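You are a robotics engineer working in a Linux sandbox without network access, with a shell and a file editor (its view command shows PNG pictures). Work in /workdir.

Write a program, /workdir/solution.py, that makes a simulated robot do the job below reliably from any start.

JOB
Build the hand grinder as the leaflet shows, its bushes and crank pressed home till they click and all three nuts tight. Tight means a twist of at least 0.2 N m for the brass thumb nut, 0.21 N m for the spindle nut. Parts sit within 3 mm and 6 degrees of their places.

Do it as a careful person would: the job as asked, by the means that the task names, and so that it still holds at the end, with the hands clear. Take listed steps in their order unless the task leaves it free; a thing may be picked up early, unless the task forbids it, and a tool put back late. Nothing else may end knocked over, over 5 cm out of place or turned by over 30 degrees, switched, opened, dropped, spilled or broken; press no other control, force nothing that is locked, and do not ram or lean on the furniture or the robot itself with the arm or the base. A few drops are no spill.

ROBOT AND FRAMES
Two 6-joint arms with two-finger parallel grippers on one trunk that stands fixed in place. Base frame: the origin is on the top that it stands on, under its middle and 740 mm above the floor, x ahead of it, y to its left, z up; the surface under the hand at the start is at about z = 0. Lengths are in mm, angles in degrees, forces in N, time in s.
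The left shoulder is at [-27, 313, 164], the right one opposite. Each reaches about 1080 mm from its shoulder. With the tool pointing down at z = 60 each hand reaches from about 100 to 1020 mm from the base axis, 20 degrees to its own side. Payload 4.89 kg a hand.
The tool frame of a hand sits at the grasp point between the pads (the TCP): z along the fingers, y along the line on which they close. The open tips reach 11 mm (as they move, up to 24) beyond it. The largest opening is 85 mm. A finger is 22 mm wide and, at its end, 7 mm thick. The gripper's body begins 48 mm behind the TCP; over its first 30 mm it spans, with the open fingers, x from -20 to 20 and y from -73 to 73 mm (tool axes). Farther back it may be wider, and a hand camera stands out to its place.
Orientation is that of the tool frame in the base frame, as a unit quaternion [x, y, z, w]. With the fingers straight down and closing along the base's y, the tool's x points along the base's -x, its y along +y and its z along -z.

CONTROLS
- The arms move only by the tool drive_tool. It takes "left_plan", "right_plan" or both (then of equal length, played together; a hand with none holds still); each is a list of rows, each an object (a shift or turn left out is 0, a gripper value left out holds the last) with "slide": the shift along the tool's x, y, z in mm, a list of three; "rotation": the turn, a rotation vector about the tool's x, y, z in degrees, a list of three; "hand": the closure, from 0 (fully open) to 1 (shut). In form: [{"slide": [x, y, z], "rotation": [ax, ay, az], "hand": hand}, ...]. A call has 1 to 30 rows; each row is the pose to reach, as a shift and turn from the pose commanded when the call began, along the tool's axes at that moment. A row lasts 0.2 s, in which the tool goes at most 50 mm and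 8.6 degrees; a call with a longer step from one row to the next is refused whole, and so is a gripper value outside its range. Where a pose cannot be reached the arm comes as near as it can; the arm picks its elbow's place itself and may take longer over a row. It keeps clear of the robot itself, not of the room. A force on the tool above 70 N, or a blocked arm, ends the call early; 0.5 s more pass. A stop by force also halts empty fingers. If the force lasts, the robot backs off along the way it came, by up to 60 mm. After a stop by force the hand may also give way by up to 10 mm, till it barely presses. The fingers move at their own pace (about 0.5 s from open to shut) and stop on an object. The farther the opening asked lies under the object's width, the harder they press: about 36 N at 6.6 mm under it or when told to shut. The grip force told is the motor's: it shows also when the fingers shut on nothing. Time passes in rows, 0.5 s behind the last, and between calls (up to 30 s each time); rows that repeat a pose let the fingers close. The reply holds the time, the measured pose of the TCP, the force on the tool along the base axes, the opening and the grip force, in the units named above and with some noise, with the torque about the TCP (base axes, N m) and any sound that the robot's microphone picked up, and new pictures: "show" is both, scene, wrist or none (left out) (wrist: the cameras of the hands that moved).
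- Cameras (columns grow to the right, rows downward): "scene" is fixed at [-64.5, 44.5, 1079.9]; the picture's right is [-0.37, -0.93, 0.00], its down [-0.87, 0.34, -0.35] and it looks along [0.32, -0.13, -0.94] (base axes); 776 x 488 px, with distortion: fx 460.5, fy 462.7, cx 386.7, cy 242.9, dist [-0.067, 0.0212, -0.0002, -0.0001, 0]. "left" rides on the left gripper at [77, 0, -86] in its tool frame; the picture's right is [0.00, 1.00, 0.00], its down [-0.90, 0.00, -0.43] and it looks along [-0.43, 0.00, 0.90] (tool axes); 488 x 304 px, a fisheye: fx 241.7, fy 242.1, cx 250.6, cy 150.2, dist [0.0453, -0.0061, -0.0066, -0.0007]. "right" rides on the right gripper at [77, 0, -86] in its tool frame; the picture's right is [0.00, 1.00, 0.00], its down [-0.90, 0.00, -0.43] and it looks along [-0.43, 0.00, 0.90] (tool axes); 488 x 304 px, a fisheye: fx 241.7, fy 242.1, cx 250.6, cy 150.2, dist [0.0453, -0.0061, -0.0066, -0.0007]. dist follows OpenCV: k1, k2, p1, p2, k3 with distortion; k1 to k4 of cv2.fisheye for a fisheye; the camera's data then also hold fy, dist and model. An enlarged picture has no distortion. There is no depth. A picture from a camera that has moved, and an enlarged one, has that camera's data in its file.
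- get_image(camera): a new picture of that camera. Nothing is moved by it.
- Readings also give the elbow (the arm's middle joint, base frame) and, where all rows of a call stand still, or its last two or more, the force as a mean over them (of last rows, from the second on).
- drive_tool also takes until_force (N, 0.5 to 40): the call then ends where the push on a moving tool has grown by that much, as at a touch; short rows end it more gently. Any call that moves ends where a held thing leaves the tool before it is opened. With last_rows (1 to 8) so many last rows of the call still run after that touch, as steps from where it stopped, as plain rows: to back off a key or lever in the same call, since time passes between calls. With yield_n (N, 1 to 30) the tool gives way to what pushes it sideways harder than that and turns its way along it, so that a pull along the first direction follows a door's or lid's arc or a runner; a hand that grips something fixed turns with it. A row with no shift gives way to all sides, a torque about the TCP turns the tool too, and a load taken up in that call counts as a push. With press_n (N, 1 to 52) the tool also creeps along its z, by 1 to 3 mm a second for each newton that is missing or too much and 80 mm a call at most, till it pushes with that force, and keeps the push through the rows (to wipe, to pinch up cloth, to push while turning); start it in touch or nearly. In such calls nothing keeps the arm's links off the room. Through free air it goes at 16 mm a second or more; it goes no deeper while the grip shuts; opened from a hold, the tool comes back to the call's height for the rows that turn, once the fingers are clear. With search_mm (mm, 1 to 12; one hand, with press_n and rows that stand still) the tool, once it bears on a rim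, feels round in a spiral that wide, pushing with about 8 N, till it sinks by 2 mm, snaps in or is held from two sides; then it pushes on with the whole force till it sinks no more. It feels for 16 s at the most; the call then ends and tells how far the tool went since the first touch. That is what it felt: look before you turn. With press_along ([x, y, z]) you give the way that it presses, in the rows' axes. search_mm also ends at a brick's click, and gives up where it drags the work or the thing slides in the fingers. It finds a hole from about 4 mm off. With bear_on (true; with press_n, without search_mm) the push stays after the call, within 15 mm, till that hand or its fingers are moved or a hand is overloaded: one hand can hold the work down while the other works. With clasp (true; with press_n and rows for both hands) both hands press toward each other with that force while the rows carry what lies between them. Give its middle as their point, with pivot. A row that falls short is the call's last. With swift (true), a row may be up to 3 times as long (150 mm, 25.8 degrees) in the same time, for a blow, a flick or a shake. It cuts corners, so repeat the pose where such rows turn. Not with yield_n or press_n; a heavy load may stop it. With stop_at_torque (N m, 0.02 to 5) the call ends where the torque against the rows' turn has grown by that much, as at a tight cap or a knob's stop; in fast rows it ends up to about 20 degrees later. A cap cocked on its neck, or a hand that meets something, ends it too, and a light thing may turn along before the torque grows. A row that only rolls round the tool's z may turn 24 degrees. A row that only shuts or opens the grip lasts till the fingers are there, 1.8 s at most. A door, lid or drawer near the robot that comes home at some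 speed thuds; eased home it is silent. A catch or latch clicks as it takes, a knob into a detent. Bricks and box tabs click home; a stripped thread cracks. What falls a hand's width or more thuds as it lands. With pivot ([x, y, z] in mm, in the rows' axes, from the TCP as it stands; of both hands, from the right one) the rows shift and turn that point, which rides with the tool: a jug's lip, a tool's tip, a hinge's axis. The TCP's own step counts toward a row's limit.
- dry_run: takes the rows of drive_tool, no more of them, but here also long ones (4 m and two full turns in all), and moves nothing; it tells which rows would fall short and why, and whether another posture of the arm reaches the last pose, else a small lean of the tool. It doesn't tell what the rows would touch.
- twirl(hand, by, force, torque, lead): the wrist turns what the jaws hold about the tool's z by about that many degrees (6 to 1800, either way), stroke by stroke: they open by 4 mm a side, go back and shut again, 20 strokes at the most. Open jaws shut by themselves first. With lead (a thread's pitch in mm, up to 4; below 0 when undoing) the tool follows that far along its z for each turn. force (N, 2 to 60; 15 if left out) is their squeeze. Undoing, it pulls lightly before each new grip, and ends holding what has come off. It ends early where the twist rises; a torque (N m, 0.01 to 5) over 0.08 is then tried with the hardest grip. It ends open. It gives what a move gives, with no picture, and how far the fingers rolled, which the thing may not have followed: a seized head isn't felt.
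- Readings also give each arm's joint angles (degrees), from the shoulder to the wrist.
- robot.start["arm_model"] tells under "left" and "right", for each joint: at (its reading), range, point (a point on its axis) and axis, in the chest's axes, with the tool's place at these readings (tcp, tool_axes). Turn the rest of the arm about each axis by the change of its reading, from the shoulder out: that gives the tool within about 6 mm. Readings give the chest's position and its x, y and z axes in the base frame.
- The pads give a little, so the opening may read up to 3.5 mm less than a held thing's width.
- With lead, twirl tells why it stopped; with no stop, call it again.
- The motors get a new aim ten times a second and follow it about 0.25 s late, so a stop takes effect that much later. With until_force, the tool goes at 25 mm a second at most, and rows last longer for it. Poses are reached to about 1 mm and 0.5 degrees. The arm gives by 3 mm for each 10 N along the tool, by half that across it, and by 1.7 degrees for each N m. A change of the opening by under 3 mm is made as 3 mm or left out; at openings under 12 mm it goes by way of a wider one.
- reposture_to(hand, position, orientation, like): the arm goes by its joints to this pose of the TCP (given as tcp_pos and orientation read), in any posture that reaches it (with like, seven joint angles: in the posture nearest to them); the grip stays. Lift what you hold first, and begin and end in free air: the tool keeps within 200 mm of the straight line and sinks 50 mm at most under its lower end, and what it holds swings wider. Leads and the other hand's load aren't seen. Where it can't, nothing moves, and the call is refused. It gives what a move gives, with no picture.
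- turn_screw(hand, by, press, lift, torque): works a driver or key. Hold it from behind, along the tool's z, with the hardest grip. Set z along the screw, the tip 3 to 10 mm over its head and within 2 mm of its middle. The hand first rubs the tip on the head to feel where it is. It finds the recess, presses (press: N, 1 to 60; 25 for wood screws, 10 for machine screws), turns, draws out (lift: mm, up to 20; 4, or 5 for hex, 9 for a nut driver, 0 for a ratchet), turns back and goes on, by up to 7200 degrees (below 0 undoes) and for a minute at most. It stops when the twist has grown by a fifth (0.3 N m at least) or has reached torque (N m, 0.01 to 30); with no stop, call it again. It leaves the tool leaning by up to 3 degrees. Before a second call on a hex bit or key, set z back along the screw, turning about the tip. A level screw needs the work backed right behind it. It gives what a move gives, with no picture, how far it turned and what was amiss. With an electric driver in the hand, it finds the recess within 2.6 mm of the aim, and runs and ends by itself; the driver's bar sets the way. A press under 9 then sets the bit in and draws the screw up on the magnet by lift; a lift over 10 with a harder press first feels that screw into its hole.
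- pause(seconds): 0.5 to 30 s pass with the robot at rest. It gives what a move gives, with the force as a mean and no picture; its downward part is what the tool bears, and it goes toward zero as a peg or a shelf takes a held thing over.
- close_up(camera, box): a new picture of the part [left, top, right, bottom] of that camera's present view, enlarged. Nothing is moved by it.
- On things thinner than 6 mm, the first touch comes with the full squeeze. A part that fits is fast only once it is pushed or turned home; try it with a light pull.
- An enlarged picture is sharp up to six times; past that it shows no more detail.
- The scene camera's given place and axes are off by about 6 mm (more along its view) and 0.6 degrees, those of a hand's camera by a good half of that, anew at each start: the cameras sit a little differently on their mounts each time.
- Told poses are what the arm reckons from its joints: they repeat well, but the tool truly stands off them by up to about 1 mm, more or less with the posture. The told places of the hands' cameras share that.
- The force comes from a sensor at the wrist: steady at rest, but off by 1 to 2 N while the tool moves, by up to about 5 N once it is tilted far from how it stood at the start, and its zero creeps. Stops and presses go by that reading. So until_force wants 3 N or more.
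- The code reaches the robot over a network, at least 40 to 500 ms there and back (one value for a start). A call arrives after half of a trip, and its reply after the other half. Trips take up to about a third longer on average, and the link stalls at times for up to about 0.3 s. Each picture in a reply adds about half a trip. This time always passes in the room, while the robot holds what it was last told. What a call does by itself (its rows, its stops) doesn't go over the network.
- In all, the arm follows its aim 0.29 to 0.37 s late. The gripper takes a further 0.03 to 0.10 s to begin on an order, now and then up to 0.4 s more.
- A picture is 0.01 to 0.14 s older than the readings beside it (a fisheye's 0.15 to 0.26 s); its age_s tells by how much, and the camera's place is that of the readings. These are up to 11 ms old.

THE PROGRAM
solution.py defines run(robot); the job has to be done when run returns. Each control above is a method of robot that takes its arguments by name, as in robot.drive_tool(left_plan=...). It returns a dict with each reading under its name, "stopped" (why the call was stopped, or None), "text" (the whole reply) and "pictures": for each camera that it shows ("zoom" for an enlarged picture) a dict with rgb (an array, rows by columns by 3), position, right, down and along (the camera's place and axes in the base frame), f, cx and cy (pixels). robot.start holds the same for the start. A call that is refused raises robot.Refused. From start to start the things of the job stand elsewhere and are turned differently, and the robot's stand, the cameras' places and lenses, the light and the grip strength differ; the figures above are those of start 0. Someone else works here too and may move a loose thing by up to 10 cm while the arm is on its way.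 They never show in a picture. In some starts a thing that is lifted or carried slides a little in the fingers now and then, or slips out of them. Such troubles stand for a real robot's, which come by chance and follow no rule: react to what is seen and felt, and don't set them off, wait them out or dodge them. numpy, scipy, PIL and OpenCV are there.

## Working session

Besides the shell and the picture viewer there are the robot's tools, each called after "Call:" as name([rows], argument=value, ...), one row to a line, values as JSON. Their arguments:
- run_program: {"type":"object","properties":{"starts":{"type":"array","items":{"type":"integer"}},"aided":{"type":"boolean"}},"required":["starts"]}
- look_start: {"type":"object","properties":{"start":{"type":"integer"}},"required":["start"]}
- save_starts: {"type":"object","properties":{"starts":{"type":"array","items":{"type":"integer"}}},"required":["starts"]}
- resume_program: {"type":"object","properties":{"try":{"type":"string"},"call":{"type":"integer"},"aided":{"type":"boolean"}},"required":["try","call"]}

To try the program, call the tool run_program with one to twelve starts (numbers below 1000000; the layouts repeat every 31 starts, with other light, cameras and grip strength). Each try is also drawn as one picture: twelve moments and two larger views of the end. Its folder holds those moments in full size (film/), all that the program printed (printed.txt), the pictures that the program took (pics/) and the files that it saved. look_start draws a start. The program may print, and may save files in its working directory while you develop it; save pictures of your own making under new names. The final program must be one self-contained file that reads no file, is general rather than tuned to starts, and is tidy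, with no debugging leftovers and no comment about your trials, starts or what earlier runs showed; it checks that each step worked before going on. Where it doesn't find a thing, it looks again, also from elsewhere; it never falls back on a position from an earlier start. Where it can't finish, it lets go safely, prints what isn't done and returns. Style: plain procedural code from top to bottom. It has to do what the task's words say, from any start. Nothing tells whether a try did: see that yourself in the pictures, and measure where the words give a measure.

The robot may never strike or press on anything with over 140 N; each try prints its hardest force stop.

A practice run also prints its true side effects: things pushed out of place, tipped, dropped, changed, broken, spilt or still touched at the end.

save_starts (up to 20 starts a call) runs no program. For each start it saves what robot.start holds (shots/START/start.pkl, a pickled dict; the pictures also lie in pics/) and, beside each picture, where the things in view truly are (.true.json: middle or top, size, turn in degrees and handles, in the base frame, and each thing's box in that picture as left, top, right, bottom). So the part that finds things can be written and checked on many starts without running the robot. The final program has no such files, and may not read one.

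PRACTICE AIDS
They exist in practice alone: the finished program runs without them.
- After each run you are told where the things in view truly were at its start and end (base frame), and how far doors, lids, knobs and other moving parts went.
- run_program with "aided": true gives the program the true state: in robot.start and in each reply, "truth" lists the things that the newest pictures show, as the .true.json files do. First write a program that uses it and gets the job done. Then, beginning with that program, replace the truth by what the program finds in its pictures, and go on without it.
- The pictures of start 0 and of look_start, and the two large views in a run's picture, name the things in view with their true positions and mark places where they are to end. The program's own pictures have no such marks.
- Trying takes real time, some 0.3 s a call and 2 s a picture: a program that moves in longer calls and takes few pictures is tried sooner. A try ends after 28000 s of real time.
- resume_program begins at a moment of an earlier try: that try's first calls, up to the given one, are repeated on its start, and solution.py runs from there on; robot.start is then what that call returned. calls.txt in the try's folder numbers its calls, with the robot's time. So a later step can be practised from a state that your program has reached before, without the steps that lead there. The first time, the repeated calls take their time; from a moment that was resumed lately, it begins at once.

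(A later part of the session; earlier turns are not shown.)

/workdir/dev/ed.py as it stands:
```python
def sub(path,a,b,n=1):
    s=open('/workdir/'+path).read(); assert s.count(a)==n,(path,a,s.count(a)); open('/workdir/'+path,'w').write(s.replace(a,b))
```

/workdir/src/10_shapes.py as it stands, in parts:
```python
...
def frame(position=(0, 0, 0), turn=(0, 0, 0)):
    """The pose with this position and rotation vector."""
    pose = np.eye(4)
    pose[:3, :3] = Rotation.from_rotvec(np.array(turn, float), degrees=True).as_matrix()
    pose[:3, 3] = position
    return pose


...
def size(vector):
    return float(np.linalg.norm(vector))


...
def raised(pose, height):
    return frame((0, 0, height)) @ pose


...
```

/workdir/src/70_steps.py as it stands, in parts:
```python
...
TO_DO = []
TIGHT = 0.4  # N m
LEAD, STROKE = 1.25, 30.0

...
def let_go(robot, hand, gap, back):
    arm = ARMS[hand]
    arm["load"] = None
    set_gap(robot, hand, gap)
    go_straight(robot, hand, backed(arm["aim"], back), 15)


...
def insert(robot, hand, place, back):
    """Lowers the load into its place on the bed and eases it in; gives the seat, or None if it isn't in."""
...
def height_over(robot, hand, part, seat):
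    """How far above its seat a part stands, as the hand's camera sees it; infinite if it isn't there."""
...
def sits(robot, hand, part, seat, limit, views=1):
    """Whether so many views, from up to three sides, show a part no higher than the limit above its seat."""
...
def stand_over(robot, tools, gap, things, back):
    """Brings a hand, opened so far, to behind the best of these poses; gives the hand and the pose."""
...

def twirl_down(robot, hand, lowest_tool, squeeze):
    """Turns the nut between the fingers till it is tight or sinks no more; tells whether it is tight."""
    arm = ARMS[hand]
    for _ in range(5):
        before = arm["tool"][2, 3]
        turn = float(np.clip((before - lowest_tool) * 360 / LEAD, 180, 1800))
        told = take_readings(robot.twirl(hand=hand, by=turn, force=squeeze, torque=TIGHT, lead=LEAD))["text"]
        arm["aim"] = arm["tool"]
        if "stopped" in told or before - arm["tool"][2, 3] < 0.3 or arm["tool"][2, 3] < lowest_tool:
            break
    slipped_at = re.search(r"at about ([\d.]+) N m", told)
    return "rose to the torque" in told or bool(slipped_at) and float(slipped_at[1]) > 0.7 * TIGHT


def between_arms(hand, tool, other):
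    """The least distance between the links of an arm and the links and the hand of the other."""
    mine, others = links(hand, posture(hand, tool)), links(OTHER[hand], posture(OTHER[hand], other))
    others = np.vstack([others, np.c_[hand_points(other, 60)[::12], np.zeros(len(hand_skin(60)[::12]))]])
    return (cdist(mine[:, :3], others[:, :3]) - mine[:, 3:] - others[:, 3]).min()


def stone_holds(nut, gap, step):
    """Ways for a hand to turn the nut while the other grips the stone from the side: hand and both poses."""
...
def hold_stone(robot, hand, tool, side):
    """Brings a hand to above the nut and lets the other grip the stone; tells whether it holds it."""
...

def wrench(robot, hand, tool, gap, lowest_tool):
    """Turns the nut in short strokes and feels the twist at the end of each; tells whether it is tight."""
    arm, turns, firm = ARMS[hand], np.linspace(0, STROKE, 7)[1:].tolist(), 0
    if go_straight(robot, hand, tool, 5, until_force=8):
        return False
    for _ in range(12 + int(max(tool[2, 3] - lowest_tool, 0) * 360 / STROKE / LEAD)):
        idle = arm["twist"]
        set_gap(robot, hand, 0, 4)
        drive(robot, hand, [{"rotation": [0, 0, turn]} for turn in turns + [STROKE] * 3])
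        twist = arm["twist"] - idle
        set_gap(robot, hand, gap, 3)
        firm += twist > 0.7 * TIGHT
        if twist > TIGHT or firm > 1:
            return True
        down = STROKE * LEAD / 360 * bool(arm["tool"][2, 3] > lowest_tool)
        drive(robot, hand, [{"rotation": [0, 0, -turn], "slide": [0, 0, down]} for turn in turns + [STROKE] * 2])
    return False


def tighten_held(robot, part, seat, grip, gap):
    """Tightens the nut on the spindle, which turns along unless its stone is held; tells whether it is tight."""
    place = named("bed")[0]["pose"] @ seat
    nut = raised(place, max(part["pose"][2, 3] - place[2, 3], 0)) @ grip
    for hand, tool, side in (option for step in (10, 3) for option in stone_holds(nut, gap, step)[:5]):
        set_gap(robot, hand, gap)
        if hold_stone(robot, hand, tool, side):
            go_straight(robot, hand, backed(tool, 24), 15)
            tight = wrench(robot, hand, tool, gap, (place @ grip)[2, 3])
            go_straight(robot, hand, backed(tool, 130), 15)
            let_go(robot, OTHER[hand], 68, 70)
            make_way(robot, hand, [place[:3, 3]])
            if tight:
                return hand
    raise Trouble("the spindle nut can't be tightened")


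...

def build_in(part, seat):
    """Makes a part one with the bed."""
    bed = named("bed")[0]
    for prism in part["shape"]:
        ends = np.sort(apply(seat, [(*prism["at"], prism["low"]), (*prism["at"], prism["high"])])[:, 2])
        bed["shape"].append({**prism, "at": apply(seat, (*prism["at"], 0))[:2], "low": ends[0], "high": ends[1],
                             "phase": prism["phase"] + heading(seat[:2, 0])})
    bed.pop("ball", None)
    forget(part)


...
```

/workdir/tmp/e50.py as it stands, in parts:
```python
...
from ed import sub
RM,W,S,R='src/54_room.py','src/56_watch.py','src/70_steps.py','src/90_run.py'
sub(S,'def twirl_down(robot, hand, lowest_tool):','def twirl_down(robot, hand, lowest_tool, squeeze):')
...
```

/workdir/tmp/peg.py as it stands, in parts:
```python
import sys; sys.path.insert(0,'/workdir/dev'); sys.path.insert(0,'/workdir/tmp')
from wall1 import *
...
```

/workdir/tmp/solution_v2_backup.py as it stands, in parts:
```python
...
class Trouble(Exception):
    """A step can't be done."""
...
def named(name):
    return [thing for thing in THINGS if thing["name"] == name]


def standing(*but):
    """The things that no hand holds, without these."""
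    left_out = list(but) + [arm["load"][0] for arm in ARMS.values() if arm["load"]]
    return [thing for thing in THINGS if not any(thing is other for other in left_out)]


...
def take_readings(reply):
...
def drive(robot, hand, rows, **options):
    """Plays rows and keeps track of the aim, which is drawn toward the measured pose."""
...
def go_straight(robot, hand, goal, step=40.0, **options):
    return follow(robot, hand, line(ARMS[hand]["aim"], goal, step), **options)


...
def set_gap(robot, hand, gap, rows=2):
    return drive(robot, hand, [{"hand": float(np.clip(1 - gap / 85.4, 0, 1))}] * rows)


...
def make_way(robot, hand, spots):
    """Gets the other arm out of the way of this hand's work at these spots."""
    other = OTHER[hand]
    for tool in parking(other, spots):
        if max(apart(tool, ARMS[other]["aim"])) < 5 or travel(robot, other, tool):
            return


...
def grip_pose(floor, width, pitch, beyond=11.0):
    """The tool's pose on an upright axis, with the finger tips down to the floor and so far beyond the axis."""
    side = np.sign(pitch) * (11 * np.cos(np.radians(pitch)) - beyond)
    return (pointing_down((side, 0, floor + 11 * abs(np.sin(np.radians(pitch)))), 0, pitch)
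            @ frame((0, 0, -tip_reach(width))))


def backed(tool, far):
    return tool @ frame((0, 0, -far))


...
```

```bash
cd /workdir; cat src/40_move.py; cat src/60_grasp.py
```

```text
# ------------------------------------------------------------------ keeping clear
# A thing is a dict with a name, a shape and a pose. A load is a thing and its pose in the tool frame.

ARMS = {}
THINGS = []
MAST = {"name": "mast", "pose": np.eye(4),
        "shape": [rod(46, 0, 60, "grey", -5), bar(100, 28, 60, 120, "grey", -50), bar(70, 34, 120, 900, "grey", -85)]}
FEET = {"name": "feet", "pose": np.eye(4), "shape": [rod(76, 0, 110, "grey", *foot(hand)[:2]) for hand in SIDE]}
AMPLE = 30.0


class Trouble(Exception):
    """A step can't be done."""


class Slipped(Exception):
    """A part has left the fingers."""


@lru_cache(maxsize=None)
def hand_skin(gap):
    return np.vstack([skin(hand_shape(gap)[2:], 5), skin(hand_shape(gap)[:2] + WRIST_SHAPE, 11)])


@lru_cache(maxsize=None)
def part_skin(name):
    return skin(SHAPES[name], 5)


def bulk(thing):
    """The middle and the radius of a ball round a thing."""
    if "ball" not in thing:
        low = np.min([np.r_[p["at"] - p["half"], p["low"]] for p in thing["shape"]], axis=0)
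        high = np.max([np.r_[p["at"] + p["half"], p["high"]] for p in thing["shape"]], axis=0)
        thing["ball"] = (low + high) / 2, size(high - low) / 2
    return apply(thing["pose"], thing["ball"][0]), thing["ball"][1]


def room_at(points, radii, things):
    """The least distance between balls and things, up to AMPLE."""
    least, radii = AMPLE, np.broadcast_to(radii, len(points))
    low, high = points.min(0) - radii.max() - AMPLE, points.max(0) + radii.max() + AMPLE
    for thing in things:
        middle, radius = bulk(thing)
        if size(np.clip(middle, low, high) - middle) < radius:
            near = ((points - middle) ** 2).sum(1) < (radius + radii + least) ** 2
            if near.any():
                local = apply(inverse(thing["pose"]), points[near])
                least = min(least, (distance(thing["shape"], local) - radii[near]).min())
    return least


def named(name):
    return [thing for thing in THINGS if thing["name"] == name]


def standing(*but):
    """The things that no hand holds, without these."""
    left_out = list(but) + [arm["load"][0] for arm in ARMS.values() if arm["load"]]
    return [thing for thing in THINGS if not any(thing is other for other in left_out)]


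def hand_points(tool, gap, load=None):
    points = hand_skin(round(gap))
    return apply(tool, np.vstack([points, apply(load[1], part_skin(load[0]["name"]))]) if load else points)


def lowest(tool, gap, load=None):
    return hand_points(tool, gap, load)[:, 2].min()


def arm_balls(hand, tool):
    """An arm with its hand as balls."""
    round_hand = np.c_[apply(tool, [(0, 0, -10), (0, 0, -90), (60, 0, -100), (0, 0, -150)]), [60, 75, 45, 45]]
    return np.vstack([links(hand, posture(hand, tool)), round_hand])


def swings_freely(hand, swing):
    """Whether the shoulder's housing passes all things as the arm swings there, or at least comes no nearer."""
    angles = np.radians(np.linspace(posture(hand, ARMS[hand]["aim"])[0], swing, 40) - 90 * SIDE[hand])
    middles = foot(hand) + at_height(HOUSING_ASIDE * np.c_[np.cos(angles), np.sin(angles)], SHOULDER)
    least = room_at(middles, HOUSING, standing())
    return least > 0 or least > room_at(middles[:1], HOUSING, standing()) - 1


def arm_room(hand, tool, other=None):
    """How far an arm keeps from its limits, itself, the other arm and the things; below 0 it can't go there."""
    stance = posture(hand, tool)
    lift, bend, tip, stretch = joints(stance)
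    spare = min(160 - abs(stance[0]), 90 + lift, 105 - lift, 157.5 - bend, tip + 60, 265 - tip,
                65 - abs(stance[4]), 168 - abs(stance[5]))
    least = min(stance[1] - 110, 2 * (808 - stretch), 3 * spare)
    if least < 0:
        return least
    if not swings_freely(hand, stance[0]):
        return -np.inf
    balls, points = links(hand, stance), apply(tool, hand_skin(60)[::12])
    mine = np.vstack([balls, np.c_[points, np.zeros(len(points))]])
    others = arm_balls(OTHER[hand], ARMS[OTHER[hand]]["aim"] if other is None else other)
    return min(least, (cdist(points, balls[:23, :3]) - balls[:23, 3]).min() - 12,
               (cdist(mine[:, :3], others[:, :3]) - others[:, 3] - mine[:, 3:]).min() - 20,
               room_at(mine[4:, :3], mine[4:, 3], [MAST, *named("wall")]), (balls[10:, 2] - balls[10:, 3]).min() - 15,
               room_at(balls[4:, :3], np.maximum(balls[:, 3], BULKY)[4:], standing()) - 3)


# ------------------------------------------------------------------ moving
# An arm's "aim" is the pose last commanded and its "tool" the pose last measured.


def take_readings(reply):
    for hand, arm in ARMS.items():
        if hand + "_tcp_pos" in reply:
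            turn = Rotation.from_quat(reply[hand + "_orientation"]).as_rotvec(degrees=True)
            arm.update(tool=frame(reply[hand + "_tcp_pos"], turn), gap=reply[hand + "_finger_gap"],
                       grip=reply[hand + "_grip_force"], twist=reply[hand + "_ft_torque"][2])
            if arm["load"]:
                arm["load"][0]["pose"] = arm["tool"] @ arm["load"][1]
    return reply


def rows_to(hand, poses):
    """The rows that lead through these poses; their turns run on past half a circle."""
    rows, last = [], np.zeros(3)
    for step in inverse(ARMS[hand]["aim"]) @ np.array(poses):
        turn = turn_of(step)
        last = min((turn, turn * (1 - 360 / max(size(turn), 1e-6))), key=lambda either: size(either - last))
        rows.append({"slide": step[:3, 3].tolist(), "rotation": last.tolist()})
    return rows


def drive(robot, hand, rows, **options):
    """Plays rows and keeps track of the aim, which is drawn toward the measured pose."""
    arm = ARMS[hand]
    reply = take_readings(robot.drive_tool(**{hand + "_plan": rows}, **options))
    slide = rows[-1].get("slide", (0, 0, 0))
    aim = arm["aim"] @ frame(slide, rows[-1].get("rotation", (0, 0, 0)))
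    shift, turn = arm["tool"][:3, 3] - aim[:3, 3], turn_of(arm["tool"] @ inverse(aim))
    trust = 0.2 if size(slide[:2]) > 10 else 0.0
    arm["aim"] = frame(turn=turn * np.where(np.abs(turn) > 0.6, 1, trust)) @ aim
    arm["aim"][:3, 3] = aim[:3, 3] + shift * np.where(np.abs(shift) > 1.1, 1, trust)
    if arm["load"] and arm["gap"] < 3:
        raise Slipped
    return reply


def apart(a, b):
    """The distance and the angle between two poses."""
    cosine = (np.trace(a[:3, :3].T @ b[:3, :3]) - 1) / 2
    return size(b[:3, 3] - a[:3, 3]), float(np.degrees(np.arccos(np.clip(cosine, -1, 1))))


def line(start, goal, step=40.0):
    """Poses on the straight way to a goal."""
    far, angle = apart(start, goal)
    count = max(1, int(np.ceil(max(far / step, angle / 7.5))))
    move = inverse(start) @ goal
    return [start @ frame(move[:3, 3] * k / count, turn_of(move) * k / count) for k in range(1, count + 1)]


def sweep(hand, start, goal, step):
    """Poses on the way that changes the arm's posture evenly."""
    first, last = posture(hand, start), posture(hand, goal)
    shares = np.linspace(0, 1, 13)
    poses = [tool_of(hand, first + (last - first) * share) for share in shares]
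    rows = np.cumsum([0] + [max(np.divide(apart(a, b), (step, 7.3))) + 1e-6 for a, b in zip(poses, poses[1:])])
    shares = np.interp(np.linspace(0, rows[-1], int(rows[-1]) + 2)[1:], rows, shares)
    return [tool_of(hand, first + (last - first) * share) for share in shares]


def route(hand, start, goal, gap, load=None):
    """A clear way to the goal, or None. A load is kept low, an empty hand above all that the bench may hold."""
    things, step = standing(*named("wall"), *(load or ())[:1]) + [MAST, FEET], 26 if load else 44
    limit = min(arm_room(hand, start), max(arm_room(hand, goal), -10), 0) - 1
    sagging = load and (load[0], inverse(start) @ raised(start, -8) @ load[1])

    def clear(tool, margin, *loads):
        return (all(room_at(hand_points(tool, gap, held), 0, things) >= margin for held in loads)
                and arm_room(hand, tool) >= limit)

    def lifted(poses):
        lows = np.array([lowest(tool, gap, load) for tool in poses])
        gone = np.cumsum([0] + [size(b[:2, 3] - a[:2, 3]) for a, b in zip(poses, poses[1:])])
        ramp = np.minimum(lows[0] + 0.8 * gone, lows[-1] + 0.8 * (gone[-1] - gone))
        heights = np.full(len(lows), 22.0) if load else np.maximum(lows, np.minimum(ramp, 135))
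        heights[[0, -1]] = lows[[0, -1]]
        for k, tool in enumerate(poses):
            while not clear(raised(tool, heights[k] - lows[k]), 8, load, *[sagging] * bool(load)):
                heights[k] += 8 + heights[k] / 12
                if heights[k] > 520:
                    return None
        heights = maximum_filter1d(heights, 3)
        poses = [raised(tool, rise) for tool, rise in zip(poses, heights - lows)]
        for end, above in ((start, poses[0]), (goal, poses[-1])):
            margin = min(room_at(hand_points(end, gap), 0, things), 8) - 1.5
            if not all(clear(tool, margin, None) for tool in line(end, above, 12)):
                return None
        if min(arm_room(hand, tool) for tool in poses) >= limit:
            return (heights + 30).sum(), [start] + poses + [goal]

    ends, aside, ways = (posture(hand, start), posture(hand, goal)), np.cross(UP, goal[:3, 3] - start[:3, 3]), []
    halfway = tool_of(hand, sum(ends) / 2)
    bent = [[frame(bend * aside / max(size(aside), 200)) @ halfway] for bend in (0, 80, -80, 170, -170)]
    drawn_in = [[tool_of(hand, np.array([end[0], reach, 610, *end[3:5] * bool(load), end[5]])) for end in ends]
                for reach in (420, 280)]
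    for stops in bent + drawn_in:
        if ways and (not load or size(aside) < 120 or len(stops) > 1):
            break
        legs = zip([start] + stops, stops + [goal])
        way = lifted([start] + [tool for a, b in legs for tool in sweep(hand, a, b, step)])
        ways += [way] * bool(way)
    if not ways:
        return None
    poses = min(ways, key=lambda way: way[0])[1]
    legs = [(a, b) for a, b in zip(poses, poses[1:]) if sum(apart(a, b)) > 0.01]
    return [tool for a, b in legs for tool in line(a, b, step + 3)] or [goal]


def reachable(robot, hand, poses):
    """Asks the robot whether the arm can follow these poses."""
    poses = poses[::-1][::1 + len(poses) // 30][::-1]
    try:
        return "fall short" not in robot.dry_run(**{hand + "_plan": rows_to(hand, poses)})["text"]
    except robot.Refused:
        return True


def follow(robot, hand, poses, **options):
    """Moves through the poses and comes to rest; gives the reason if the robot stopped short."""
    while poses:
        rows = rows_to(hand, poses[:22])
        poses = poses[22:]
        stopped = drive(robot, hand, rows + rows[-1:] * (not poses), **options)["stopped"]
        if stopped or poses and apart(ARMS[hand]["aim"], poses[0])[0] > 49.5:
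            return stopped or "fell short"
    return None


def go_straight(robot, hand, goal, step=40.0, **options):
    return follow(robot, hand, line(ARMS[hand]["aim"], goal, step), **options)


def make_headroom(robot, hand):
    """Shifts a hand a little if its arm has no room to rise from where it is."""
    arm = ARMS[hand]

    def headroom(shift):
        way = line(arm["aim"], frame(shift) @ arm["aim"], 10)
        free = all(room_at(hand_points(tool, arm["gap"], arm["load"]), 0, standing()) > 3 for tool in way)
        return min(arm_room(hand, tool) for tool in (way[-1], raised(way[-1], 40))) if free else -np.inf

    if arm_room(hand, raised(arm["aim"], 40)) < 0:
        shift = max(40 * BALL[BALL[:, 2] >= 0], key=headroom)
        if headroom(shift) > arm_room(hand, raised(arm["aim"], 40)) + 5:
            go_straight(robot, hand, frame(shift) @ arm["aim"], 15)


def travel(robot, hand, goal):
    """Goes to the goal by a clear way; tells whether the tool got there."""
    arm = ARMS[hand]
    make_headroom(robot, hand)
    poses = route(hand, arm["aim"], goal, arm["gap"], arm["load"])
    if poses is None or not reachable(robot, hand, poses) or follow(robot, hand, poses):
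        return False
    if 1.2 < max(apart(arm["tool"], goal)) < 25:
        go_straight(robot, hand, goal)
    return max(apart(arm["tool"], goal)) < 3


def set_gap(robot, hand, gap, rows=2):
    return drive(robot, hand, [{"hand": float(np.clip(1 - gap / 85.4, 0, 1))}] * rows)


def parking(hand, spots):
    """Resting poses for an arm while the other works at these spots, the best first."""
    columns = np.vstack([np.linspace((*spot[:2], 100), (*spot[:2], 450), 5) for spot in spots])
    columns = np.vstack([columns, (columns + foot(OTHER[hand])) / 2 + (0, 0, 350)])
    stances = [posture(OTHER[hand], pointing_down((*spot[:2], 80), 0)) for spot in spots]
    needed = np.vstack([columns] + [links(OTHER[hand], stance)[10:, :3] for stance in stances])
    tools = [tool_of(hand, np.array([SIDE[hand] * swing, reach, 610, 0, 0, 0]))
             for swing, reach in ((-35, 280), (-10, 280), (15, 280), (45, 360), (80, 420), (115, 420))]
    if lowest(ARMS[hand]["aim"], 85) > 150:
        tools.append(ARMS[hand]["aim"])

    def worth(tool):
        balls = arm_balls(hand, tool)[8:]
        return min((cdist(needed, balls[:, :3]) - balls[:, 3]).min(), 190) - effort(hand, tool) / 2

    return sorted((tool for tool in tools if arm_room(hand, tool) > 0), key=worth, reverse=True) or [ARMS[hand]["aim"]]


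def make_way(robot, hand, spots):
    """Gets the other arm out of the way of this hand's work at these spots."""
    other = OTHER[hand]
    for tool in parking(other, spots):
        if max(apart(tool, ARMS[other]["aim"])) < 5 or travel(robot, other, tool):
            return


# ------------------------------------------------------------------ looking


def body(hand, tool, other):
    """The robot as the balls that may block a hand's view."""
    mast = [(-5, 0, 20, 50)] + [(-60, 0, z, 70) for z in range(80, 700, 70)]
    return np.vstack([links(hand, posture(hand, tool))[:-6], arm_balls(OTHER[hand], other), mast])


def look(robot, hand, spot=None, radius=0.0):
    """An enlarged picture of a ball round a spot, or of all before the fingers."""
    arm = ARMS[hand]
    lens, pose = arm["lens"], arm["tool"] @ arm["mount"]
    middle, half = np.array([lens["cx"], 152.0]), 152.0
    if spot is not None:
        ray = apply(inverse(pose), spot)
        off_axis = np.arctan2(size(ray[:2]), ray[2])
        middle = (lens["cx"], lens["cy"]) + lens["f"] * off_axis * ray[:2] / max(size(ray[:2]), 1e-6)
        half = np.clip(lens["f"] * np.arctan2(radius, size(ray)), 41, 152)
    middle = np.clip(middle, half, np.array(lens["rgb"].shape[1::-1]) - half)
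    box = [int(round(edge)) for edge in (*(middle - half), *(middle + half))]
    picture = robot.close_up(camera=hand, box=box)["pictures"]["zoom"]
    return {"rgb": picture["rgb"], "smooth": cv2.GaussianBlur(picture["rgb"].astype(np.float32), (0, 0), 0.8),
            "pose": pose, "f": picture["f"], "centre": np.array([picture["cx"], picture["cy"]]), "faint": 0.035,
            "hand": hand, "tool": arm["tool"], "blockers": [(hand_shape(arm["gap"]), arm["tool"])],
            "balls": body(hand, arm["tool"], ARMS[OTHER[hand]]["tool"]), "slack": arm["slack"]}


def viewpoint(spot, far, yaw, slant, above=0.0):
    """The tool pose whose camera sees a spot from so far, slanted from the vertical, so many degrees above its axis."""
    tool = pointing_down((0, 0, 0), yaw, 25.5 + above - slant)
    camera = tool @ CAMERA_MOUNT
    ray = camera[:3, :3] @ (0, -np.sin(np.radians(above)), np.cos(np.radians(above)))
    return frame(np.asarray(spot) - far * ray - camera[:3, 3]) @ tool


def effort(hand, tool):
    """About how many rows it takes the arm to get to a pose."""
    change = posture(hand, tool) - posture(hand, ARMS[hand]["aim"])
    return size(change / (5, 45, 45, 8, 8, 8))


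def go_to_one(robot, hand, tools):
    """Goes to the first of these poses that has room and can be reached."""
    arm = ARMS[hand]
    clear = (tool for tool in tools if arm_room(hand, tool) > 8 and lowest(tool, arm["gap"], arm["load"]) > 15
             and room_at(hand_points(tool, arm["gap"], arm["load"]), 0, standing()) > 12)
    return any(travel(robot, hand, tool) for tool in islice(clear, 6))


def wake(robot):
    """Starts afresh from what the robot tells at the start."""
    THINGS.clear()
    for hand in SIDE:
        ARMS[hand] = {"mount": CAMERA_MOUNT, "lens": robot.start["pictures"][hand], "load": None, "slack": 4.0,
                      "woods": []}
    take_readings(robot.start)
    for arm in ARMS.values():
        arm["aim"] = arm["tool"]


# ------------------------------------------------------------------ planning grips
# A hold is a stretch of a part that the pads may close on, at a place along the part's x. Its floor is
# how low the fingers may come, and its turns are those that the hand may have about it.

ANY = tuple(range(0, 360, 15))


def hold(floor, low, high, width, cost=0.0, x=0.0, turns=(0,)):
    return {"floor": floor, "low": low, "high": high, "width": width, "cost": cost, "x": x, "turns": turns}


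HOLDS = {
    "bush": [hold(14.8, 14.4, 22, 22.6), hold(1.2, 0, 7, 15.2, 30)],
    "pinion": [hold(63, 62, 110, 8), hold(31, 29.5, 49.6, 20, 5)],
    "double gear": [hold(50, 49.6, 66.5, 14), hold(29, 28, 42, 30, 40)],
    "drive gear": [hold(51, 49.6, 77, 14)],
    "pillar": [hold(30, 0, 56, 18), hold(18, 0, 56, 18, 5)],
    "bridge": [hold(1.2, 0, 9.8, 32, turns=(0, 180))],
    "flange": [hold(1.2, 0.5, 7.5, 34)],
    "thumb nut": [hold(4, 3.4, 14, 26.6)],
    "stone": [hold(4, 0.5, 15.6, 56)],
    "tool rest": [hold(72, 75.2, 83.8, 40, turns=(90, 270)), hold(72, 75.2, 83.8, 24, 10, turns=(0, 180)),
                  hold(50, 0, 75, 9, 20, turns=(0, 180)), hold(50, 0, 75, 14, 20, turns=(90, 270))],
    "crank": [hold(6, 0, 20.8, 22, turns=(0, 180)), hold(34, 32, 50, 18, 20, 40, ANY)],
    "spindle nut": [hold(3.5, 3.4, 15, 30.6)],
}
REVERSIBLE = ("pillar", "flange", "stone", "bridge")
PITCHES = (0, 12, 25, 38, 50, 62, 76, 90, 104, 118, 130, 142, 155, 168, 180)


def top_of(name):
    return max(prism["high"] for prism in SHAPES[name])


def upside_down(name):
    return frame((0, 0, top_of(name)), (180, 0, 0))


def grip_pose(floor, width, pitch, beyond=11.0):
    """The tool's pose on an upright axis, with the finger tips down to the floor and so far beyond the axis."""
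    side = np.sign(pitch) * (11 * np.cos(np.radians(pitch)) - beyond)
    return (pointing_down((side, 0, floor + 11 * abs(np.sin(np.radians(pitch)))), 0, pitch)
            @ frame((0, 0, -tip_reach(width))))


def backed(tool, far):
    return tool @ frame((0, 0, -far))


@lru_cache(maxsize=None)
def grips(name, pitch):
    """The ways to hold a part with the tool at this angle to its axis: cost, pose, width and way of approach."""
    found, alone = [], [new_thing(name, np.eye(4))]
    for grip, beyond in product(HOLDS[name], (11,) if pitch % 180 == 0 else (17, 14, 11, 7.5, 5)):
        width, pose = grip["width"], grip_pose(grip["floor"], grip["width"], pitch, beyond)
        if abs(pitch) > 90:
            floor = top_of(name) - grip["high"] + 1.2
            pose = upside_down(name) @ grip_pose(floor, width, np.sign(pitch) * 180 - pitch, beyond)
        axis = np.arange(grip["low"], grip["high"], 0.5)[:, None] * UP
        on_pad = [apply(inverse(pose), axis + (error, 0, 0)) - (0, 0, tip_reach(width) - 18.5) for error in (-1.5, 1.5)]
        touch = min(np.all(np.abs(points) < (10.5, 1, 18), axis=1).sum() / 2 for points in on_pad)
        for turn in grip["turns"] if touch >= 3 else ():
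            tool, back = frame((grip["x"], 0, 0), (0, 0, turn)) @ pose, 0
            room = room_at(hand_points(tool, width + 2), 0, alone)
            while 0.4 < room < 20:
                back += 8
                room = room_at(hand_points(backed(tool, back), width + 12), 0, alone)
            found += [(grip["cost"] + 80 / touch, tool, width, back)] * bool(room >= 20)
    return sorted(found, key=lambda grip: grip[0])


def stance_cost(hand, tool, gap, things, other=None):
    """How bad a pose is for the hand; infinite where it has no room."""
    points = hand_points(tool, gap)
    room = room_at(points, 0, things) if points[:, 2].min() > 0.5 else 0
    free = arm_room(hand, tool, other) if room > 0.3 else -1
    return np.inf if free < 0 else 150 / (room + 2) + 150 / (free + 8) + abs(posture(hand, tool)[5]) / 40


def ranked(hand, tools, gap, things, back, rise, other=None):
    """Costs and numbers of the poses that the hand can come to along its z and from above, the best first."""
    for cost, k in sorted((stance_cost(hand, tool, gap, things, other), k) for k, tool in enumerate(tools)):
        ways = [backed(tools[k], back / 2), backed(tools[k], back), raised(tools[k], rise / 2), raised(tools[k], rise)]
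        if cost < np.inf and all(stance_cost(hand, tool, gap, things, other) < np.inf for tool in ways):
            yield cost, k


def tilt_of(pose):
    return float(np.degrees(np.arccos(np.clip(pose[2, 2], -1, 1))))


def untried(hand, tool, spoilt):
    return not any(hand == used and max(apart(tool, tried)) < 20 for used, tried in spoilt)


def plan_move(part, seats, rise, spoilt, fall=0.0):
    """The best hand and grip, of those not spoilt, to bring a part to one of the seats, or None.

    The part comes to the seat from rise above it, and may be let go with fall still to go.
    """
    name, things, best = part["name"], standing(part), {"cost": np.inf}
    spots = [part["pose"][:3, 3], seats[0][:3, 3]]
    others = {hand: parking(OTHER[hand], spots)[0] for hand in SIDE}
    poses = [part["pose"]]
    if name in REVERSIBLE:
        poses = [pose for pose in (part["pose"], part["pose"] @ upside_down(name)) if pose[2, 2] > -0.2]
    options = []
    for pose, hand, pitch in product(poses, SIDE, sorted({*PITCHES, *np.negative(PITCHES[1:-1])})):
        leans = np.abs(abs(pitch) - np.array([tilt_of(pose), tilt_of(seats[0])]))
        cost = (leans / 2 + leans ** 2 / 100).sum() + size(spots[0] - foot(hand)) / 60
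        cost += 40 * (not is_calibrated(hand)) + 20 * sum(hand == used for used, _ in spoilt)
        if leans.max() < 91 and max(size(spot - foot(hand)) for spot in spots) < 1100:
            options.append((cost, pose, hand, pitch))
    for bound, pose, hand, pitch in sorted(options, key=lambda option: option[0]):
        for cost, grip, width, back in grips(name, pitch):
            if bound + cost + 12 > best["cost"]:
                break
            turns = heading(pose[2, :2]) + np.array(ANY) if name in ROUND else (0,)
            tools = [tool for tool in (pose @ frame(turn=(0, 0, turn)) @ grip for turn in turns)
                     if abs(tool[2, 1]) < 0.2 and tool[2, 2] < 0.1 and untried(hand, tool, spoilt)]
            for taking, k in islice(ranked(hand, tools, width + 12, things, back, 50, others[hand]), 1):
                ends = [raised(seat, fall) @ grip for seat in seats]
                placing = next(ranked(hand, ends, width + 7, things, back, rise, others[hand]), [np.inf])[0]
                cost += bound + taking + placing
                if cost < best["cost"]:
                    held = inverse(pose) @ tools[k]
                    best = {"cost": cost, "hand": hand, "pose": pose, "grip": held, "width": width, "gap": width + 12,
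                            "back": back, "lift": 24 * UP, "rise": rise, "ends": ends,
                            "seats": [seat @ grip @ inverse(held) for seat in seats]}
    return best if best["cost"] < np.inf else None


def free_places(part, rest):
    """Poses for a part that rests this way, on free spots of the bench near the bed and between the arms."""
    middle, things = named("bed")[0]["pose"][:3, 3], standing(part)
    radius = np.hypot(*apply(rest, part_skin(part["name"]))[:, :2].T).max()
    spots = [spot * (1, 1, 0) for spot in bench_points(middle, 420, 30)
             if spot[0] > 120 and min(size(spot - foot(hand)) for hand in SIDE) > 270]

    def cost(spot):
        room = room_at(spot[None] + np.array([[5], [60]]) * UP, radius + 15, things)
        far = size(spot - middle) / 2 + max(size(spot - foot(hand)) for hand in SIDE) / 3
        return np.inf if room < 0 else far - 4 * room

    chosen = []
    for value, spot in sorted(((cost(spot), spot) for spot in spots), key=lambda pair: pair[0]):
        if value < np.inf and len(chosen) < 4 and all(size(spot - other) > 100 for other in chosen):
            chosen.append(spot)
    return [frame(spot, (0, 0, yaw)) @ rest for spot in chosen for yaw in range(0, 360, 30)]


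def pinches(part):
    """All the ways to pinch a part as it lies, from above, as tool poses by their widths."""
    pose, found = part["pose"], {}
    points = apply(pose, skin(part["shape"], 2))
    across = [axis for axis in (*pose[:3, :3].T, np.cross(pose[:3, 2], UP)) if abs(axis[2]) < 0.3 * size(axis)]
    yaws = {round(heading(axis) + side) % 360 for axis in across for side in (-90, 90)}
    yaws = ANY if part["name"] in ROUND and abs(pose[2, 2]) > 0.96 else yaws
    spots = [(*prism["at"], z) for prism in solids(part["shape"])
             for z in np.linspace(prism["low"], prism["high"], 3 + 2 * int((prism["high"] - prism["low"]) / 16))[1:-1]]
    for spot, yaw, pitch, short in product(spots, yaws, (0, 25, -25, 45, -45, 62, -62), (15, 20)):
        tool = pointing_down(apply(pose, spot), yaw, pitch) @ frame((0, 0, -short))
        tool = raised(tool, max(points[:, 2].min() + 1.2 - lowest(tool, 20), 0))
        x, y, z = apply(inverse(tool), points).T
        inner, outer = (y[(np.abs(x) < 11 + rim) & (np.abs(z - 5) < 18.5 + rim)] for rim in (-2, 1.5))
        if len(inner) and np.abs(outer).max() < min(inner.max(), -inner.min(), 33) + 1.5:
            found.setdefault(round(np.ptp(inner) + 1.5), []).append(tool)
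    return found


def plan_drag(part, spoilt):
    """A plan that takes a part wherever the fingers get at it, and puts it down as it lies on a free spot."""
    middle, points, best = bulk(part)[0], apply(part["pose"], part_skin(part["name"])), {"cost": np.inf}
    places = free_places(part, grounded(part["name"], frame(-middle) @ part["pose"]))
    for (width, tools), hand in product(pinches(part).items(), SIDE) if places else ():
        other = parking(OTHER[hand], [middle, places[0][:3, 3]])[0]
        tools = [tool for tool in tools if untried(hand, tool, spoilt)]
        for cost, k in islice(ranked(hand, tools, width + 5, standing(), 50, 0, other), 12):
            grip, lift = inverse(part["pose"]) @ tools[k], -50 * tools[k][:3, 2]
            cost += size(tools[k][:2, 3] - middle[:2]) / 2 + size(middle - foot(hand)) / 60
            cost -= 10 * min(0, *(room_at(points + share * lift, 0, standing(part)) for share in (0.2, 0.4, 0.7)))
            if cost < best["cost"] and any(ranked(hand, places @ grip, width + 7, standing(part), 50, 30, other)):
                best = {"cost": cost, "hand": hand, "pose": part["pose"], "grip": grip, "width": width,
                        "gap": width + 5, "back": 50, "lift": lift, "rise": 30, "ends": places @ grip, "seats": places}
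    return best if best["cost"] < np.inf else None


def plan_relay(part, spoilt):
    """A plan that brings a part to a better place on the bench, and as near to upright as can be."""
    name = part["name"]
    for tilt, spin in RESTS[name]:
        places = tilt < tilt_of(part["pose"]) + 15 and free_places(part, resting(name, tilt, spin))
        plan = places and plan_move(part, places, 30, spoilt, 7 * (0 < tilt < 180))
        if plan:
            return plan
    return plan_drag(part, spoilt)
```

```bash
cd /workdir; for r in runs/052_* runs/048_*; do echo -n "$(basename $r):$(grep -c "stroke': 1" $r/log.txt) "; done; echo; grep -h "stroke': 1" runs/052_start22/log.txt | head -30 | cut -c1-200; cat dev/ed.py; cat dev/lib.py | head -20; sed -n 75,80p dev/drv.py
```

```text
052_start143:16 052_start22:0 052_start24:4 052_start26:13 052_start27:9 052_start29:11 052_start51:5 052_start52:4 052_start54:3 052_start55:0 052_start56:6 052_start58:4 048_start124:5 048_start125:5 048_start126:16 048_start127:35 048_start130:21 048_start132:47 048_start133:27 048_start135:4 048_start137:4 048_start140:106 048_start141:8 048_start142:16 
def sub(path,a,b,n=1):
    s=open('/workdir/'+path).read(); assert s.count(a)==n,(path,a,s.count(a)); open('/workdir/'+path,'w').write(s.replace(a,b))
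import glob,sys,pickle,time,os
_src=''.join(open(f).read() for f in sorted(glob.glob('/workdir/src/*.py')))
open('/workdir/tmp/main.py','w').write(_src)
exec(compile(_src,'/workdir/tmp/main.py','exec'))
np.set_printoptions(suppress=True,linewidth=200,precision=3)
def mkview(p,pose,tool=None,gap=85):
    rgb=p['rgb']
    log=cv2.GaussianBlur(rgb.astype(np.float32),(0,0),0.8)
    return {'rgb':rgb,'smooth':log,'pose':pose,'f':p['f'],'centre':np.array([p['cx'],p['cy']]),'faint':0.035,'blockers':[(hand_shape(gap),tool)] if tool is not None else [],'tool':tool}
def T_of(t,R):
    T=np.eye(4);T[:3,:3]=R;T[:3,3]=t;return T
def draw(view,items,scale=2,crop=None,gamma=0.7):
    im=cv2.resize((255*(view['rgb'][:,:,::-1]/255.)**gamma).astype(np.uint8),None,fx=scale,fy=scale,interpolation=cv2.INTER_CUBIC)
    allp=[]
    for shape,pose,others in items:
        pts,tan=edges(view,shape,pose,others)
        if not len(pts): continue
        px,n=pixels_and_normals(view,apply(pose,pts),tan@pose[:3,:3].T)
        off,tr=nearest_edges(view,px,n,1.2); allp.append(px)
        for q,t in zip(px,tr):
        return r
    G[name]=g
def after_measure(r,views,thing,*a):
    if r<0.5: dump(f'm{R[0].n}',views=[slim(v) for v in views],thing=thing)
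    return P(thing['pose'])
def after_inspect(r,robot,part):
```

```bash
cd /workdir; cat > tmp/e1.py <<'EOF'
import sys; sys.path.insert(0,'/workdir/dev')
from ed import sub
s=open('/workdir/src/70_steps.py').read()
def cut(a,b):
    i=s.index(a); return s[i:s.index(b,i)]
sub('src/70_steps.py',cut('def twirl_down','def between_arms'),'''def twirl_down(robot, hand, lowest_tool, squeeze):
    """Spins the nut between the fingers till it resists or sinks no more; tells whether the hand kept its axis."""
    arm, start = ARMS[hand], ARMS[hand]["tool"]
    for _ in range(8):
        before = arm["tool"][2, 3]
        turn = float(np.clip((before - lowest_tool) * 360 / LEAD, 180, 600))
        told = take_readings(robot.twirl(hand=hand, by=turn, force=squeeze, torque=FIRM, lead=LEAD))["text"]
        arm["aim"] = arm["tool"]
        if size((arm["tool"] - start)[:2, 3]) > 3:
            return False
        if "stopped" in told or before - arm["tool"][2, 3] < 0.3 or arm["tool"][2, 3] < lowest_tool + 0.3:
            break
    return True


''')
sub('src/70_steps.py',cut('def wrench','def tighten_held'),'''def wrench(robot, hand, tool, width, lowest_tool):
    """Turns the nut in short strokes and feels the twist along each; tells whether it is tight."""
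    arm, firm = ARMS[hand], 0
    set_gap(robot, hand, width + 8)
    if go_straight(robot, hand, tool, 5, until_force=8):
        return False
    for _ in range(30 + int(max(tool[2, 3] - lowest_tool, 0) * 360 / STROKE / LEAD)):
        idle, steps = arm["twist"], 1 if arm["tool"][2, 3] > lowest_tool + 3 else 5
        set_gap(robot, hand, 0, 4)
        held = -5 < arm["gap"] - width < 2.5
        for _ in range(steps * held):
            turns = np.linspace(0, STROKE / steps, 6 // steps + 1)[1:].tolist()
            drive(robot, hand, [{"rotation": [0, 0, turn]} for turn in turns + turns[-1:] * 2])
            firm += (arm["twist"] - idle > FIRM) + 3 * (arm["twist"] - idle > TIGHT)
            if firm > 2:
                break
        set_gap(robot, hand, width + 8, 3)
        if firm > 2 or not held:
            return held
        down = STROKE * LEAD / 360 * bool(arm["tool"][2, 3] > lowest_tool)
        turns = np.linspace(0, -STROKE, 5)[1:].tolist()
        drive(robot, hand, [{"rotation": [0, 0, turn], "slide": [0, 0, down]} for turn in turns + turns[-1:] * 2])
    return False


''')
sub('src/70_steps.py',cut('def tighten_held','def build_in'),'''def tighten_held(robot, part, seat, grip, width):
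    """Tightens the nut on the spindle, which turns along unless its stone is held; gives the hand that did it."""
    place = named("bed")[0]["pose"] @ seat
    nut = raised(place, max(part["pose"][2, 3] - place[2, 3], 0)) @ grip
    for hand, tool, side in (option for step in (10, 3) for option in stone_holds(nut, width + 8, step)[:5]):
        set_gap(robot, hand, width + 8)
        if hold_stone(robot, hand, tool, side):
            go_straight(robot, hand, backed(tool, 24), 15)
            tight = wrench(robot, hand, tool, width, (place @ grip)[2, 3])
            go_straight(robot, hand, backed(tool, 130), 15)
            let_go(robot, OTHER[hand], 68, 70)
            make_way(robot, hand, [place[:3, 3]])
            if tight:
                return hand
    raise Trouble("the spindle nut can't be tightened")


def tighten(robot, part, seat):
    """Screws a nut down; tells whether it is tight in its place."""
    width, bed = HOLDS[part["name"]][0]["width"], named("bed")[0]
    grip, on_spindle = grip_pose(8, width, 0), part["name"] == "spindle nut"
    lowest_tool = (seat @ grip)[2, 3] - 0.5
    for squeeze in (15, 22, 29, 36):
        place = raised(bed["pose"] @ seat, max(part["pose"][2, 3] - seat[2, 3], 0))
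        tools = [place @ frame(turn=(0, 0, yaw)) @ grip for yaw in ANY]
        hand, tool = stand_over(robot, tools, width + 8, standing(part), 24)
        if height_over(robot, hand, part, seat) < np.inf:
            tool = frame(part["pose"][:3, 3] - place[:3, 3]) @ tool
        go_straight(robot, hand, tool, 5, until_force=8)
        tight = twirl_down(robot, hand, lowest_tool, squeeze) and not on_spindle
        tight = tight and wrench(robot, hand, frame((ARMS[hand]["tool"] - tool)[:3, 3]) @ tool, width, lowest_tool)
        let_go(robot, hand, max(width + 8, ARMS[hand]["gap"]), 40)
        if on_spindle and sits(robot, hand, part, seat, 12):
            hand, tight = tighten_held(robot, part, seat, grip, width), True
        if sits(robot, hand, part, seat, 2.5 if tight else 12) == tight:
            return tight
    if sits(robot, hand, part, seat, 4):
        raise Trouble(f"the {part['name']} doesn't get tight")
    return False


''')
sub('src/70_steps.py','TIGHT = 0.4  # N m\n','FIRM, TIGHT = 0.26, 0.4  # N m: a nut is tight once it has felt firm three times, or tight once\n')
EOF
python tmp/e1.py; grep -n "re\.\|import re" src/*.py | grep -v '"""\|#' | grep -w "re" | head; sed -n 1,20p src/10_shapes.py; grep -n "twirl\|wrench\|tighten\|height_over\|insert" runs/052_start22/log.txt | sed -n 1,200p | grep -n -A12 "^.*\[54[0-9] " | cut -c1-260 | head -40
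```

```text
src/10_shapes.py:5:import re
"""Builds the hand grinder of the leaflet with two arms and their hand cameras.

Lengths are in mm, angles in degrees, poses are 4 x 4 matrices in the base frame.
"""
import re
from functools import lru_cache
from itertools import islice, product

import cv2
import numpy as np
from scipy.ndimage import maximum_filter1d
from scipy.optimize import least_squares
from scipy.signal import find_peaks
from scipy.spatial.distance import cdist
from scipy.spatial.transform import Rotation

# ------------------------------------------------------------------ poses

UP = np.array([0.0, 0.0, 1.0])
BALL = np.array([step / np.linalg.norm(step) for step in np.array(list(product((-1, 0, 1), repeat=3))) if step.any()])
53:318:[541 1363s]    twirl right {'hand': 'right', 'by': 180.0, 'force': 15, 'torque': 0.4, 'lead': 1.25} p=[326.5, 43.1, 111.2] F=[0.0, -1.1, -0.3] T=[0.16, -0.01, -0.04] gap=40.7 ['fingers rolled: 180.0', 'strokes: 4'] 
54:319:[541 1363s]   twirl_down(right 110.80 15) -> False   
55:324:[545 1366s]    height_over(right thumb nut(326.9,42.8,87.5 t0.0 y70)s0.94 (-92.0,0.0,80.8 t0.0 y165)) -> -0.55 true[327.0, 43.0, 88.0] tilt0 yaw-1.0 z[81.0, 95.0]  
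56-329:[550 1372s]   height_over(right thumb nut(326.4,42.9,80.0 t0.0 y70)s0.94 (-92.0,0.0,80.8 t0.0 y165)) -> -0.30 true[327.0, 43.0, 88.0] tilt0 yaw-1.0 z[81.0, 95.0]  
57-331:[553 1418s]    twirl right {'hand': 'right', 'by': 433.28847161790645, 'force': 22, 'torque': 0.4, 'lead': 1.25} p=[327.0, 43.0, 110.4] F=[0.3, -1.3, 0.0] T=[0.2, 0.05, -0.04] gap=40.0 ['fingers rolled: 433.0', 'strokes: 6'] 
58-332:[553 1418s]   twirl_down(right 110.80 22) -> False   
59-337:[557 1421s]    height_over(right thumb nut(326.1,42.8,80.2 t0.0 y70)s0.94 (-92.0,0.0,80.8 t0.0 y165)) -> -0.52 true[327.0, 43.0, 88.0] tilt0 yaw-2.0 z[81.0, 95.0]  
60-342:[562 1428s]   height_over(right thumb nut(326.2,42.8,80.1 t0.1 y70)s0.94 (-92.0,0.0,80.8 t0.0 y165)) -> -0.25 true[327.0, 43.0, 88.0] tilt0 yaw-2.0 z[81.0, 95.0]  
61-344:[565 1472s]    twirl right {'hand': 'right', 'by': 375.68847161790563, 'force': 29, 'torque': 0.4, 'lead': 1.25} p=[326.4, 43.2, 112.3] F=[-0.2, -1.2, -0.7] T=[0.19, -0.02, -0.03] gap=40.5 ['fingers rolled: 376.0', 'strokes: 5'] 
62-345:[565 1472s]   twirl_down(right 110.80 29) -> False   
63-350:[569 1475s]    height_over(right thumb nut(326.2,42.7,80.3 t0.0 y70)s0.94 (-92.0,0.0,80.8 t0.0 y165)) -> -0.20 true[327.0, 43.0, 88.0] tilt0 yaw-4.0 z[81.0, 95.0]  
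64-355:[574 1481s]   height_over(right thumb nut(326.2,42.9,80.3 t0.0 y70)s0.94 (-92.0,0.0,80.8 t0.0 y165)) -> -0.25 true[327.0, 43.0, 88.0] tilt0 yaw-4.0 z[81.0, 95.0]  
65-357:[577 1540s]    twirl right {'hand': 'right', 'by': 519.6884716179056, 'force': 36, 'torque': 0.4, 'lead': 1.25} p=[326.0, 43.0, 112.4] F=[-0.2, -0.9, 0.2] T=[0.15, -0.03, -0.03] gap=40.5 ['fingers rolled: 520.0', 'strokes: 7'] 
66-358:[577 1540s]   twirl_down(right 110.80 36) -> False   
67-363:[581 1544s]    height_over(right thumb nut(326.2,43.0,80.4 t0.0 y70)s0.94 (-92.0,0.0,80.8 t0.0 y165)) -> -0.39 true[326.0, 43.0, 88.0] tilt0 yaw-5.0 z[81.0, 95.0]  
```

```bash
cd /workdir; grep -c "height_over.*-> inf" runs/052_*/log.txt runs/048_*/log.txt | tr '\n' ' '; echo; grep -h "seek_bed" runs/04[5-9]_*/log.txt runs/05*/log.txt | cut -c1-150 | head -20; grep -n "def new_thing" -A8 src/*.py; cat src/50_measure.py
```

```text
runs/052_start143/log.txt:3 runs/052_start22/log.txt:0 runs/052_start24/log.txt:0 runs/052_start26/log.txt:0 runs/052_start27/log.txt:0 runs/052_start29/log.txt:0 runs/052_start51/log.txt:0 runs/052_start52/log.txt:0 runs/052_start54/log.txt:0 runs/052_start55/log.txt:0 runs/052_start56/log.txt:0 runs/052_start58/log.txt:0 runs/048_start124/log.txt:2 runs/048_start125/log.txt:0 runs/048_start126/log.txt:0 runs/048_start127/log.txt:0 runs/048_start130/log.txt:0 runs/048_start132/log.txt:0 runs/048_start133/log.txt:0 runs/048_start135/log.txt:0 runs/048_start137/log.txt:0 runs/048_start140/log.txt:0 runs/048_start141/log.txt:0 runs/048_start142/log.txt:0 
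[114 205s]   seek_bed() 
[131 239s]   seek_bed -> None  cpu5 
[107 196s]   seek_bed() 
[116 213s]   seek_bed -> None  cpu3 
[111 213s]   seek_bed() 
[120 231s]   seek_bed -> None  cpu3 
[216 470s]   seek_bed() 
[227 494s]   seek_bed -> None  cpu4 
src/50_measure.py:6:def new_thing(name, pose, shape=None):
src/50_measure.py-7-    return {"name": name, "pose": pose, "shape": [dict(prism) for prism in shape or SHAPES[name]]}
src/50_measure.py-8-
src/50_measure.py-9-
src/50_measure.py-10-def neighbours(thing):
src/50_measure.py-11-    """The shapes and poses of the things that may hide this one."""
src/50_measure.py-12-    middle, radius = bulk(thing)
src/50_measure.py-13-    return [(other["shape"], other["pose"]) for other in THINGS if other is not thing and other["name"] in SHAPES
src/50_measure.py-14-            and size(bulk(other)[0] - middle) < radius + bulk(other)[1] + 40]


# ------------------------------------------------------------------ measuring


def new_thing(name, pose, shape=None):
    return {"name": name, "pose": pose, "shape": [dict(prism) for prism in shape or SHAPES[name]]}


def neighbours(thing):
    """The shapes and poses of the things that may hide this one."""
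    middle, radius = bulk(thing)
    return [(other["shape"], other["pose"]) for other in THINGS if other is not thing and other["name"] in SHAPES
            and size(bulk(other)[0] - middle) < radius + bulk(other)[1] + 40]


def read_teeth(views, thing, others):
    """Turns each wheel of a thing so that its teeth lie on those in the views."""
    for prism in thing["shape"]:
        if not prism["teeth"]:
            continue
        turns = np.linspace(0, 360 / prism["teeth"], 36, endpoint=False)
        scores = np.zeros(len(turns))
        ring, along = (at_height(xy, z) for xy, z in zip(tooth_outline(prism), (prism["high"], 0)))
        for view in views:
            seen = in_sight(view, apply(thing["pose"], ring), [(thing["shape"], thing["pose"])] + others)
            for k, turn in enumerate(turns if seen.sum() > 20 else ()):
                pose = thing["pose"] @ frame((*prism["at"], 0), (0, 0, turn)) @ frame((*-prism["at"], 0))
                pixels, normals = pixels_and_normals(view, apply(pose, ring[seen]), along[seen] @ pose[:3, :3].T)
                slope = contrast(view, pixels, normals, 1).mean(1)
                scores[k] += (slope / (slope + 2 * view["faint"])).sum()
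        prism["phase"] += turns[(2 * scores + np.roll(scores, 1) + np.roll(scores, -1)).argmax()]


def measure(views, thing, reach, give):
    """Puts a thing where the views show it, at most reach away; gives how well they bear it out."""
    others, shape = neighbours(thing), thing["shape"]
    if reach:
        thing["pose"] = slide_to_edges(views[0], shape, thing["pose"], np.eye(3)[:2], reach, others)
    for _ in range(2 if any(prism["teeth"] for prism in shape) else 1):
        read_teeth(views, thing, others)
        thing["pose"] = fit(views, shape, thing["pose"], np.array(give), others=others)
    agreed = []
    for view in views:
        alone = fit([view], shape, thing["pose"], np.array([0.7, 0.7, 0.7, 0, 0, 0]), others=others)
        shift = (alone - thing["pose"])[:3, 3]
        shift *= min(1, 0.7 * view["slack"] / max(size(shift), 0.1))
        agreed.append(support(view, shape, frame(shift) @ thing["pose"], others))
    return min(agreed)


def calibrate(robot, hand, thing):
    """Finds how the camera sits on a hand, from views of one thing from all round."""
    arm, views = ARMS[hand], []
    middle, radius = bulk(thing)
    middle = middle * (1, 1, 0.4)
    swing = posture(hand, pointing_down(middle, 0))[0]
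    turns = (-135, -80, -25, 30, 85, 140)
    if posture(hand, arm["tool"])[5] * SIDE[hand] > 0:
        turns = turns[::-1]
    for turn, above in zip(turns, (22, 4, 22, 4, 22, 4)):
        tools = [viewpoint(middle, far, swing + turn + more, 25.5 + above - pitch, above)
                 for pitch in (0, 15, -15, 30) for far in (140 + radius, 220 + radius) for more in (0, -20, 20)]
        if go_to_one(robot, hand, tools):
            views.append(look(robot, hand, middle, radius))
    matches, others, shape = [], neighbours(thing), thing["shape"]
    for view in views:
        pose = slide_to_edges(view, shape, thing["pose"], np.eye(3)[:2], 14, others)
        pose = fit([view], shape, pose, np.array([5, 5, 5, 1, 1, 3]), others=others, reach=3)
        if support(view, shape, pose, others) > 0.3:
            points, tangents = edges(view, shape, pose, others)
            pixels, normals = pixels_and_normals(view, apply(pose, points), tangents @ pose[:3, :3].T)
            offset, trust = nearest_edges(view, pixels, normals, 1.0)
            matches.append((view, points, pixels + offset[:, None] * normals, normals * np.sqrt(trust)[:, None]))
    if len(matches) < 3:
        return False

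    def misfit(x):
        camera = CAMERA_MOUNT @ frame(x[:3], x[3:6])
        pose = frame((*x[6:8], 0)) @ thing["pose"] @ frame(turn=(0, 0, x[8]))
        errors = [((project({**view, "pose": view["tool"] @ camera}, apply(pose, points)) - pixels) * normals).sum(1)
                  for view, points, pixels, normals in matches]
        return np.concatenate(errors + [x / (1.5, 1.5, 2.5, 0.2, 0.2, 0.2, 9, 9, 9)])

    best = least_squares(misfit, np.zeros(9), loss="soft_l1")
    if np.median(np.abs(best.fun)) > 1.0:
        return False
    arm.update(mount=CAMERA_MOUNT @ frame(best.x[:3], best.x[3:6]), slack=1.5)
    thing["pose"] = frame((*best.x[6:8], 0)) @ thing["pose"] @ frame(turn=(0, 0, best.x[8]))
    return True
```

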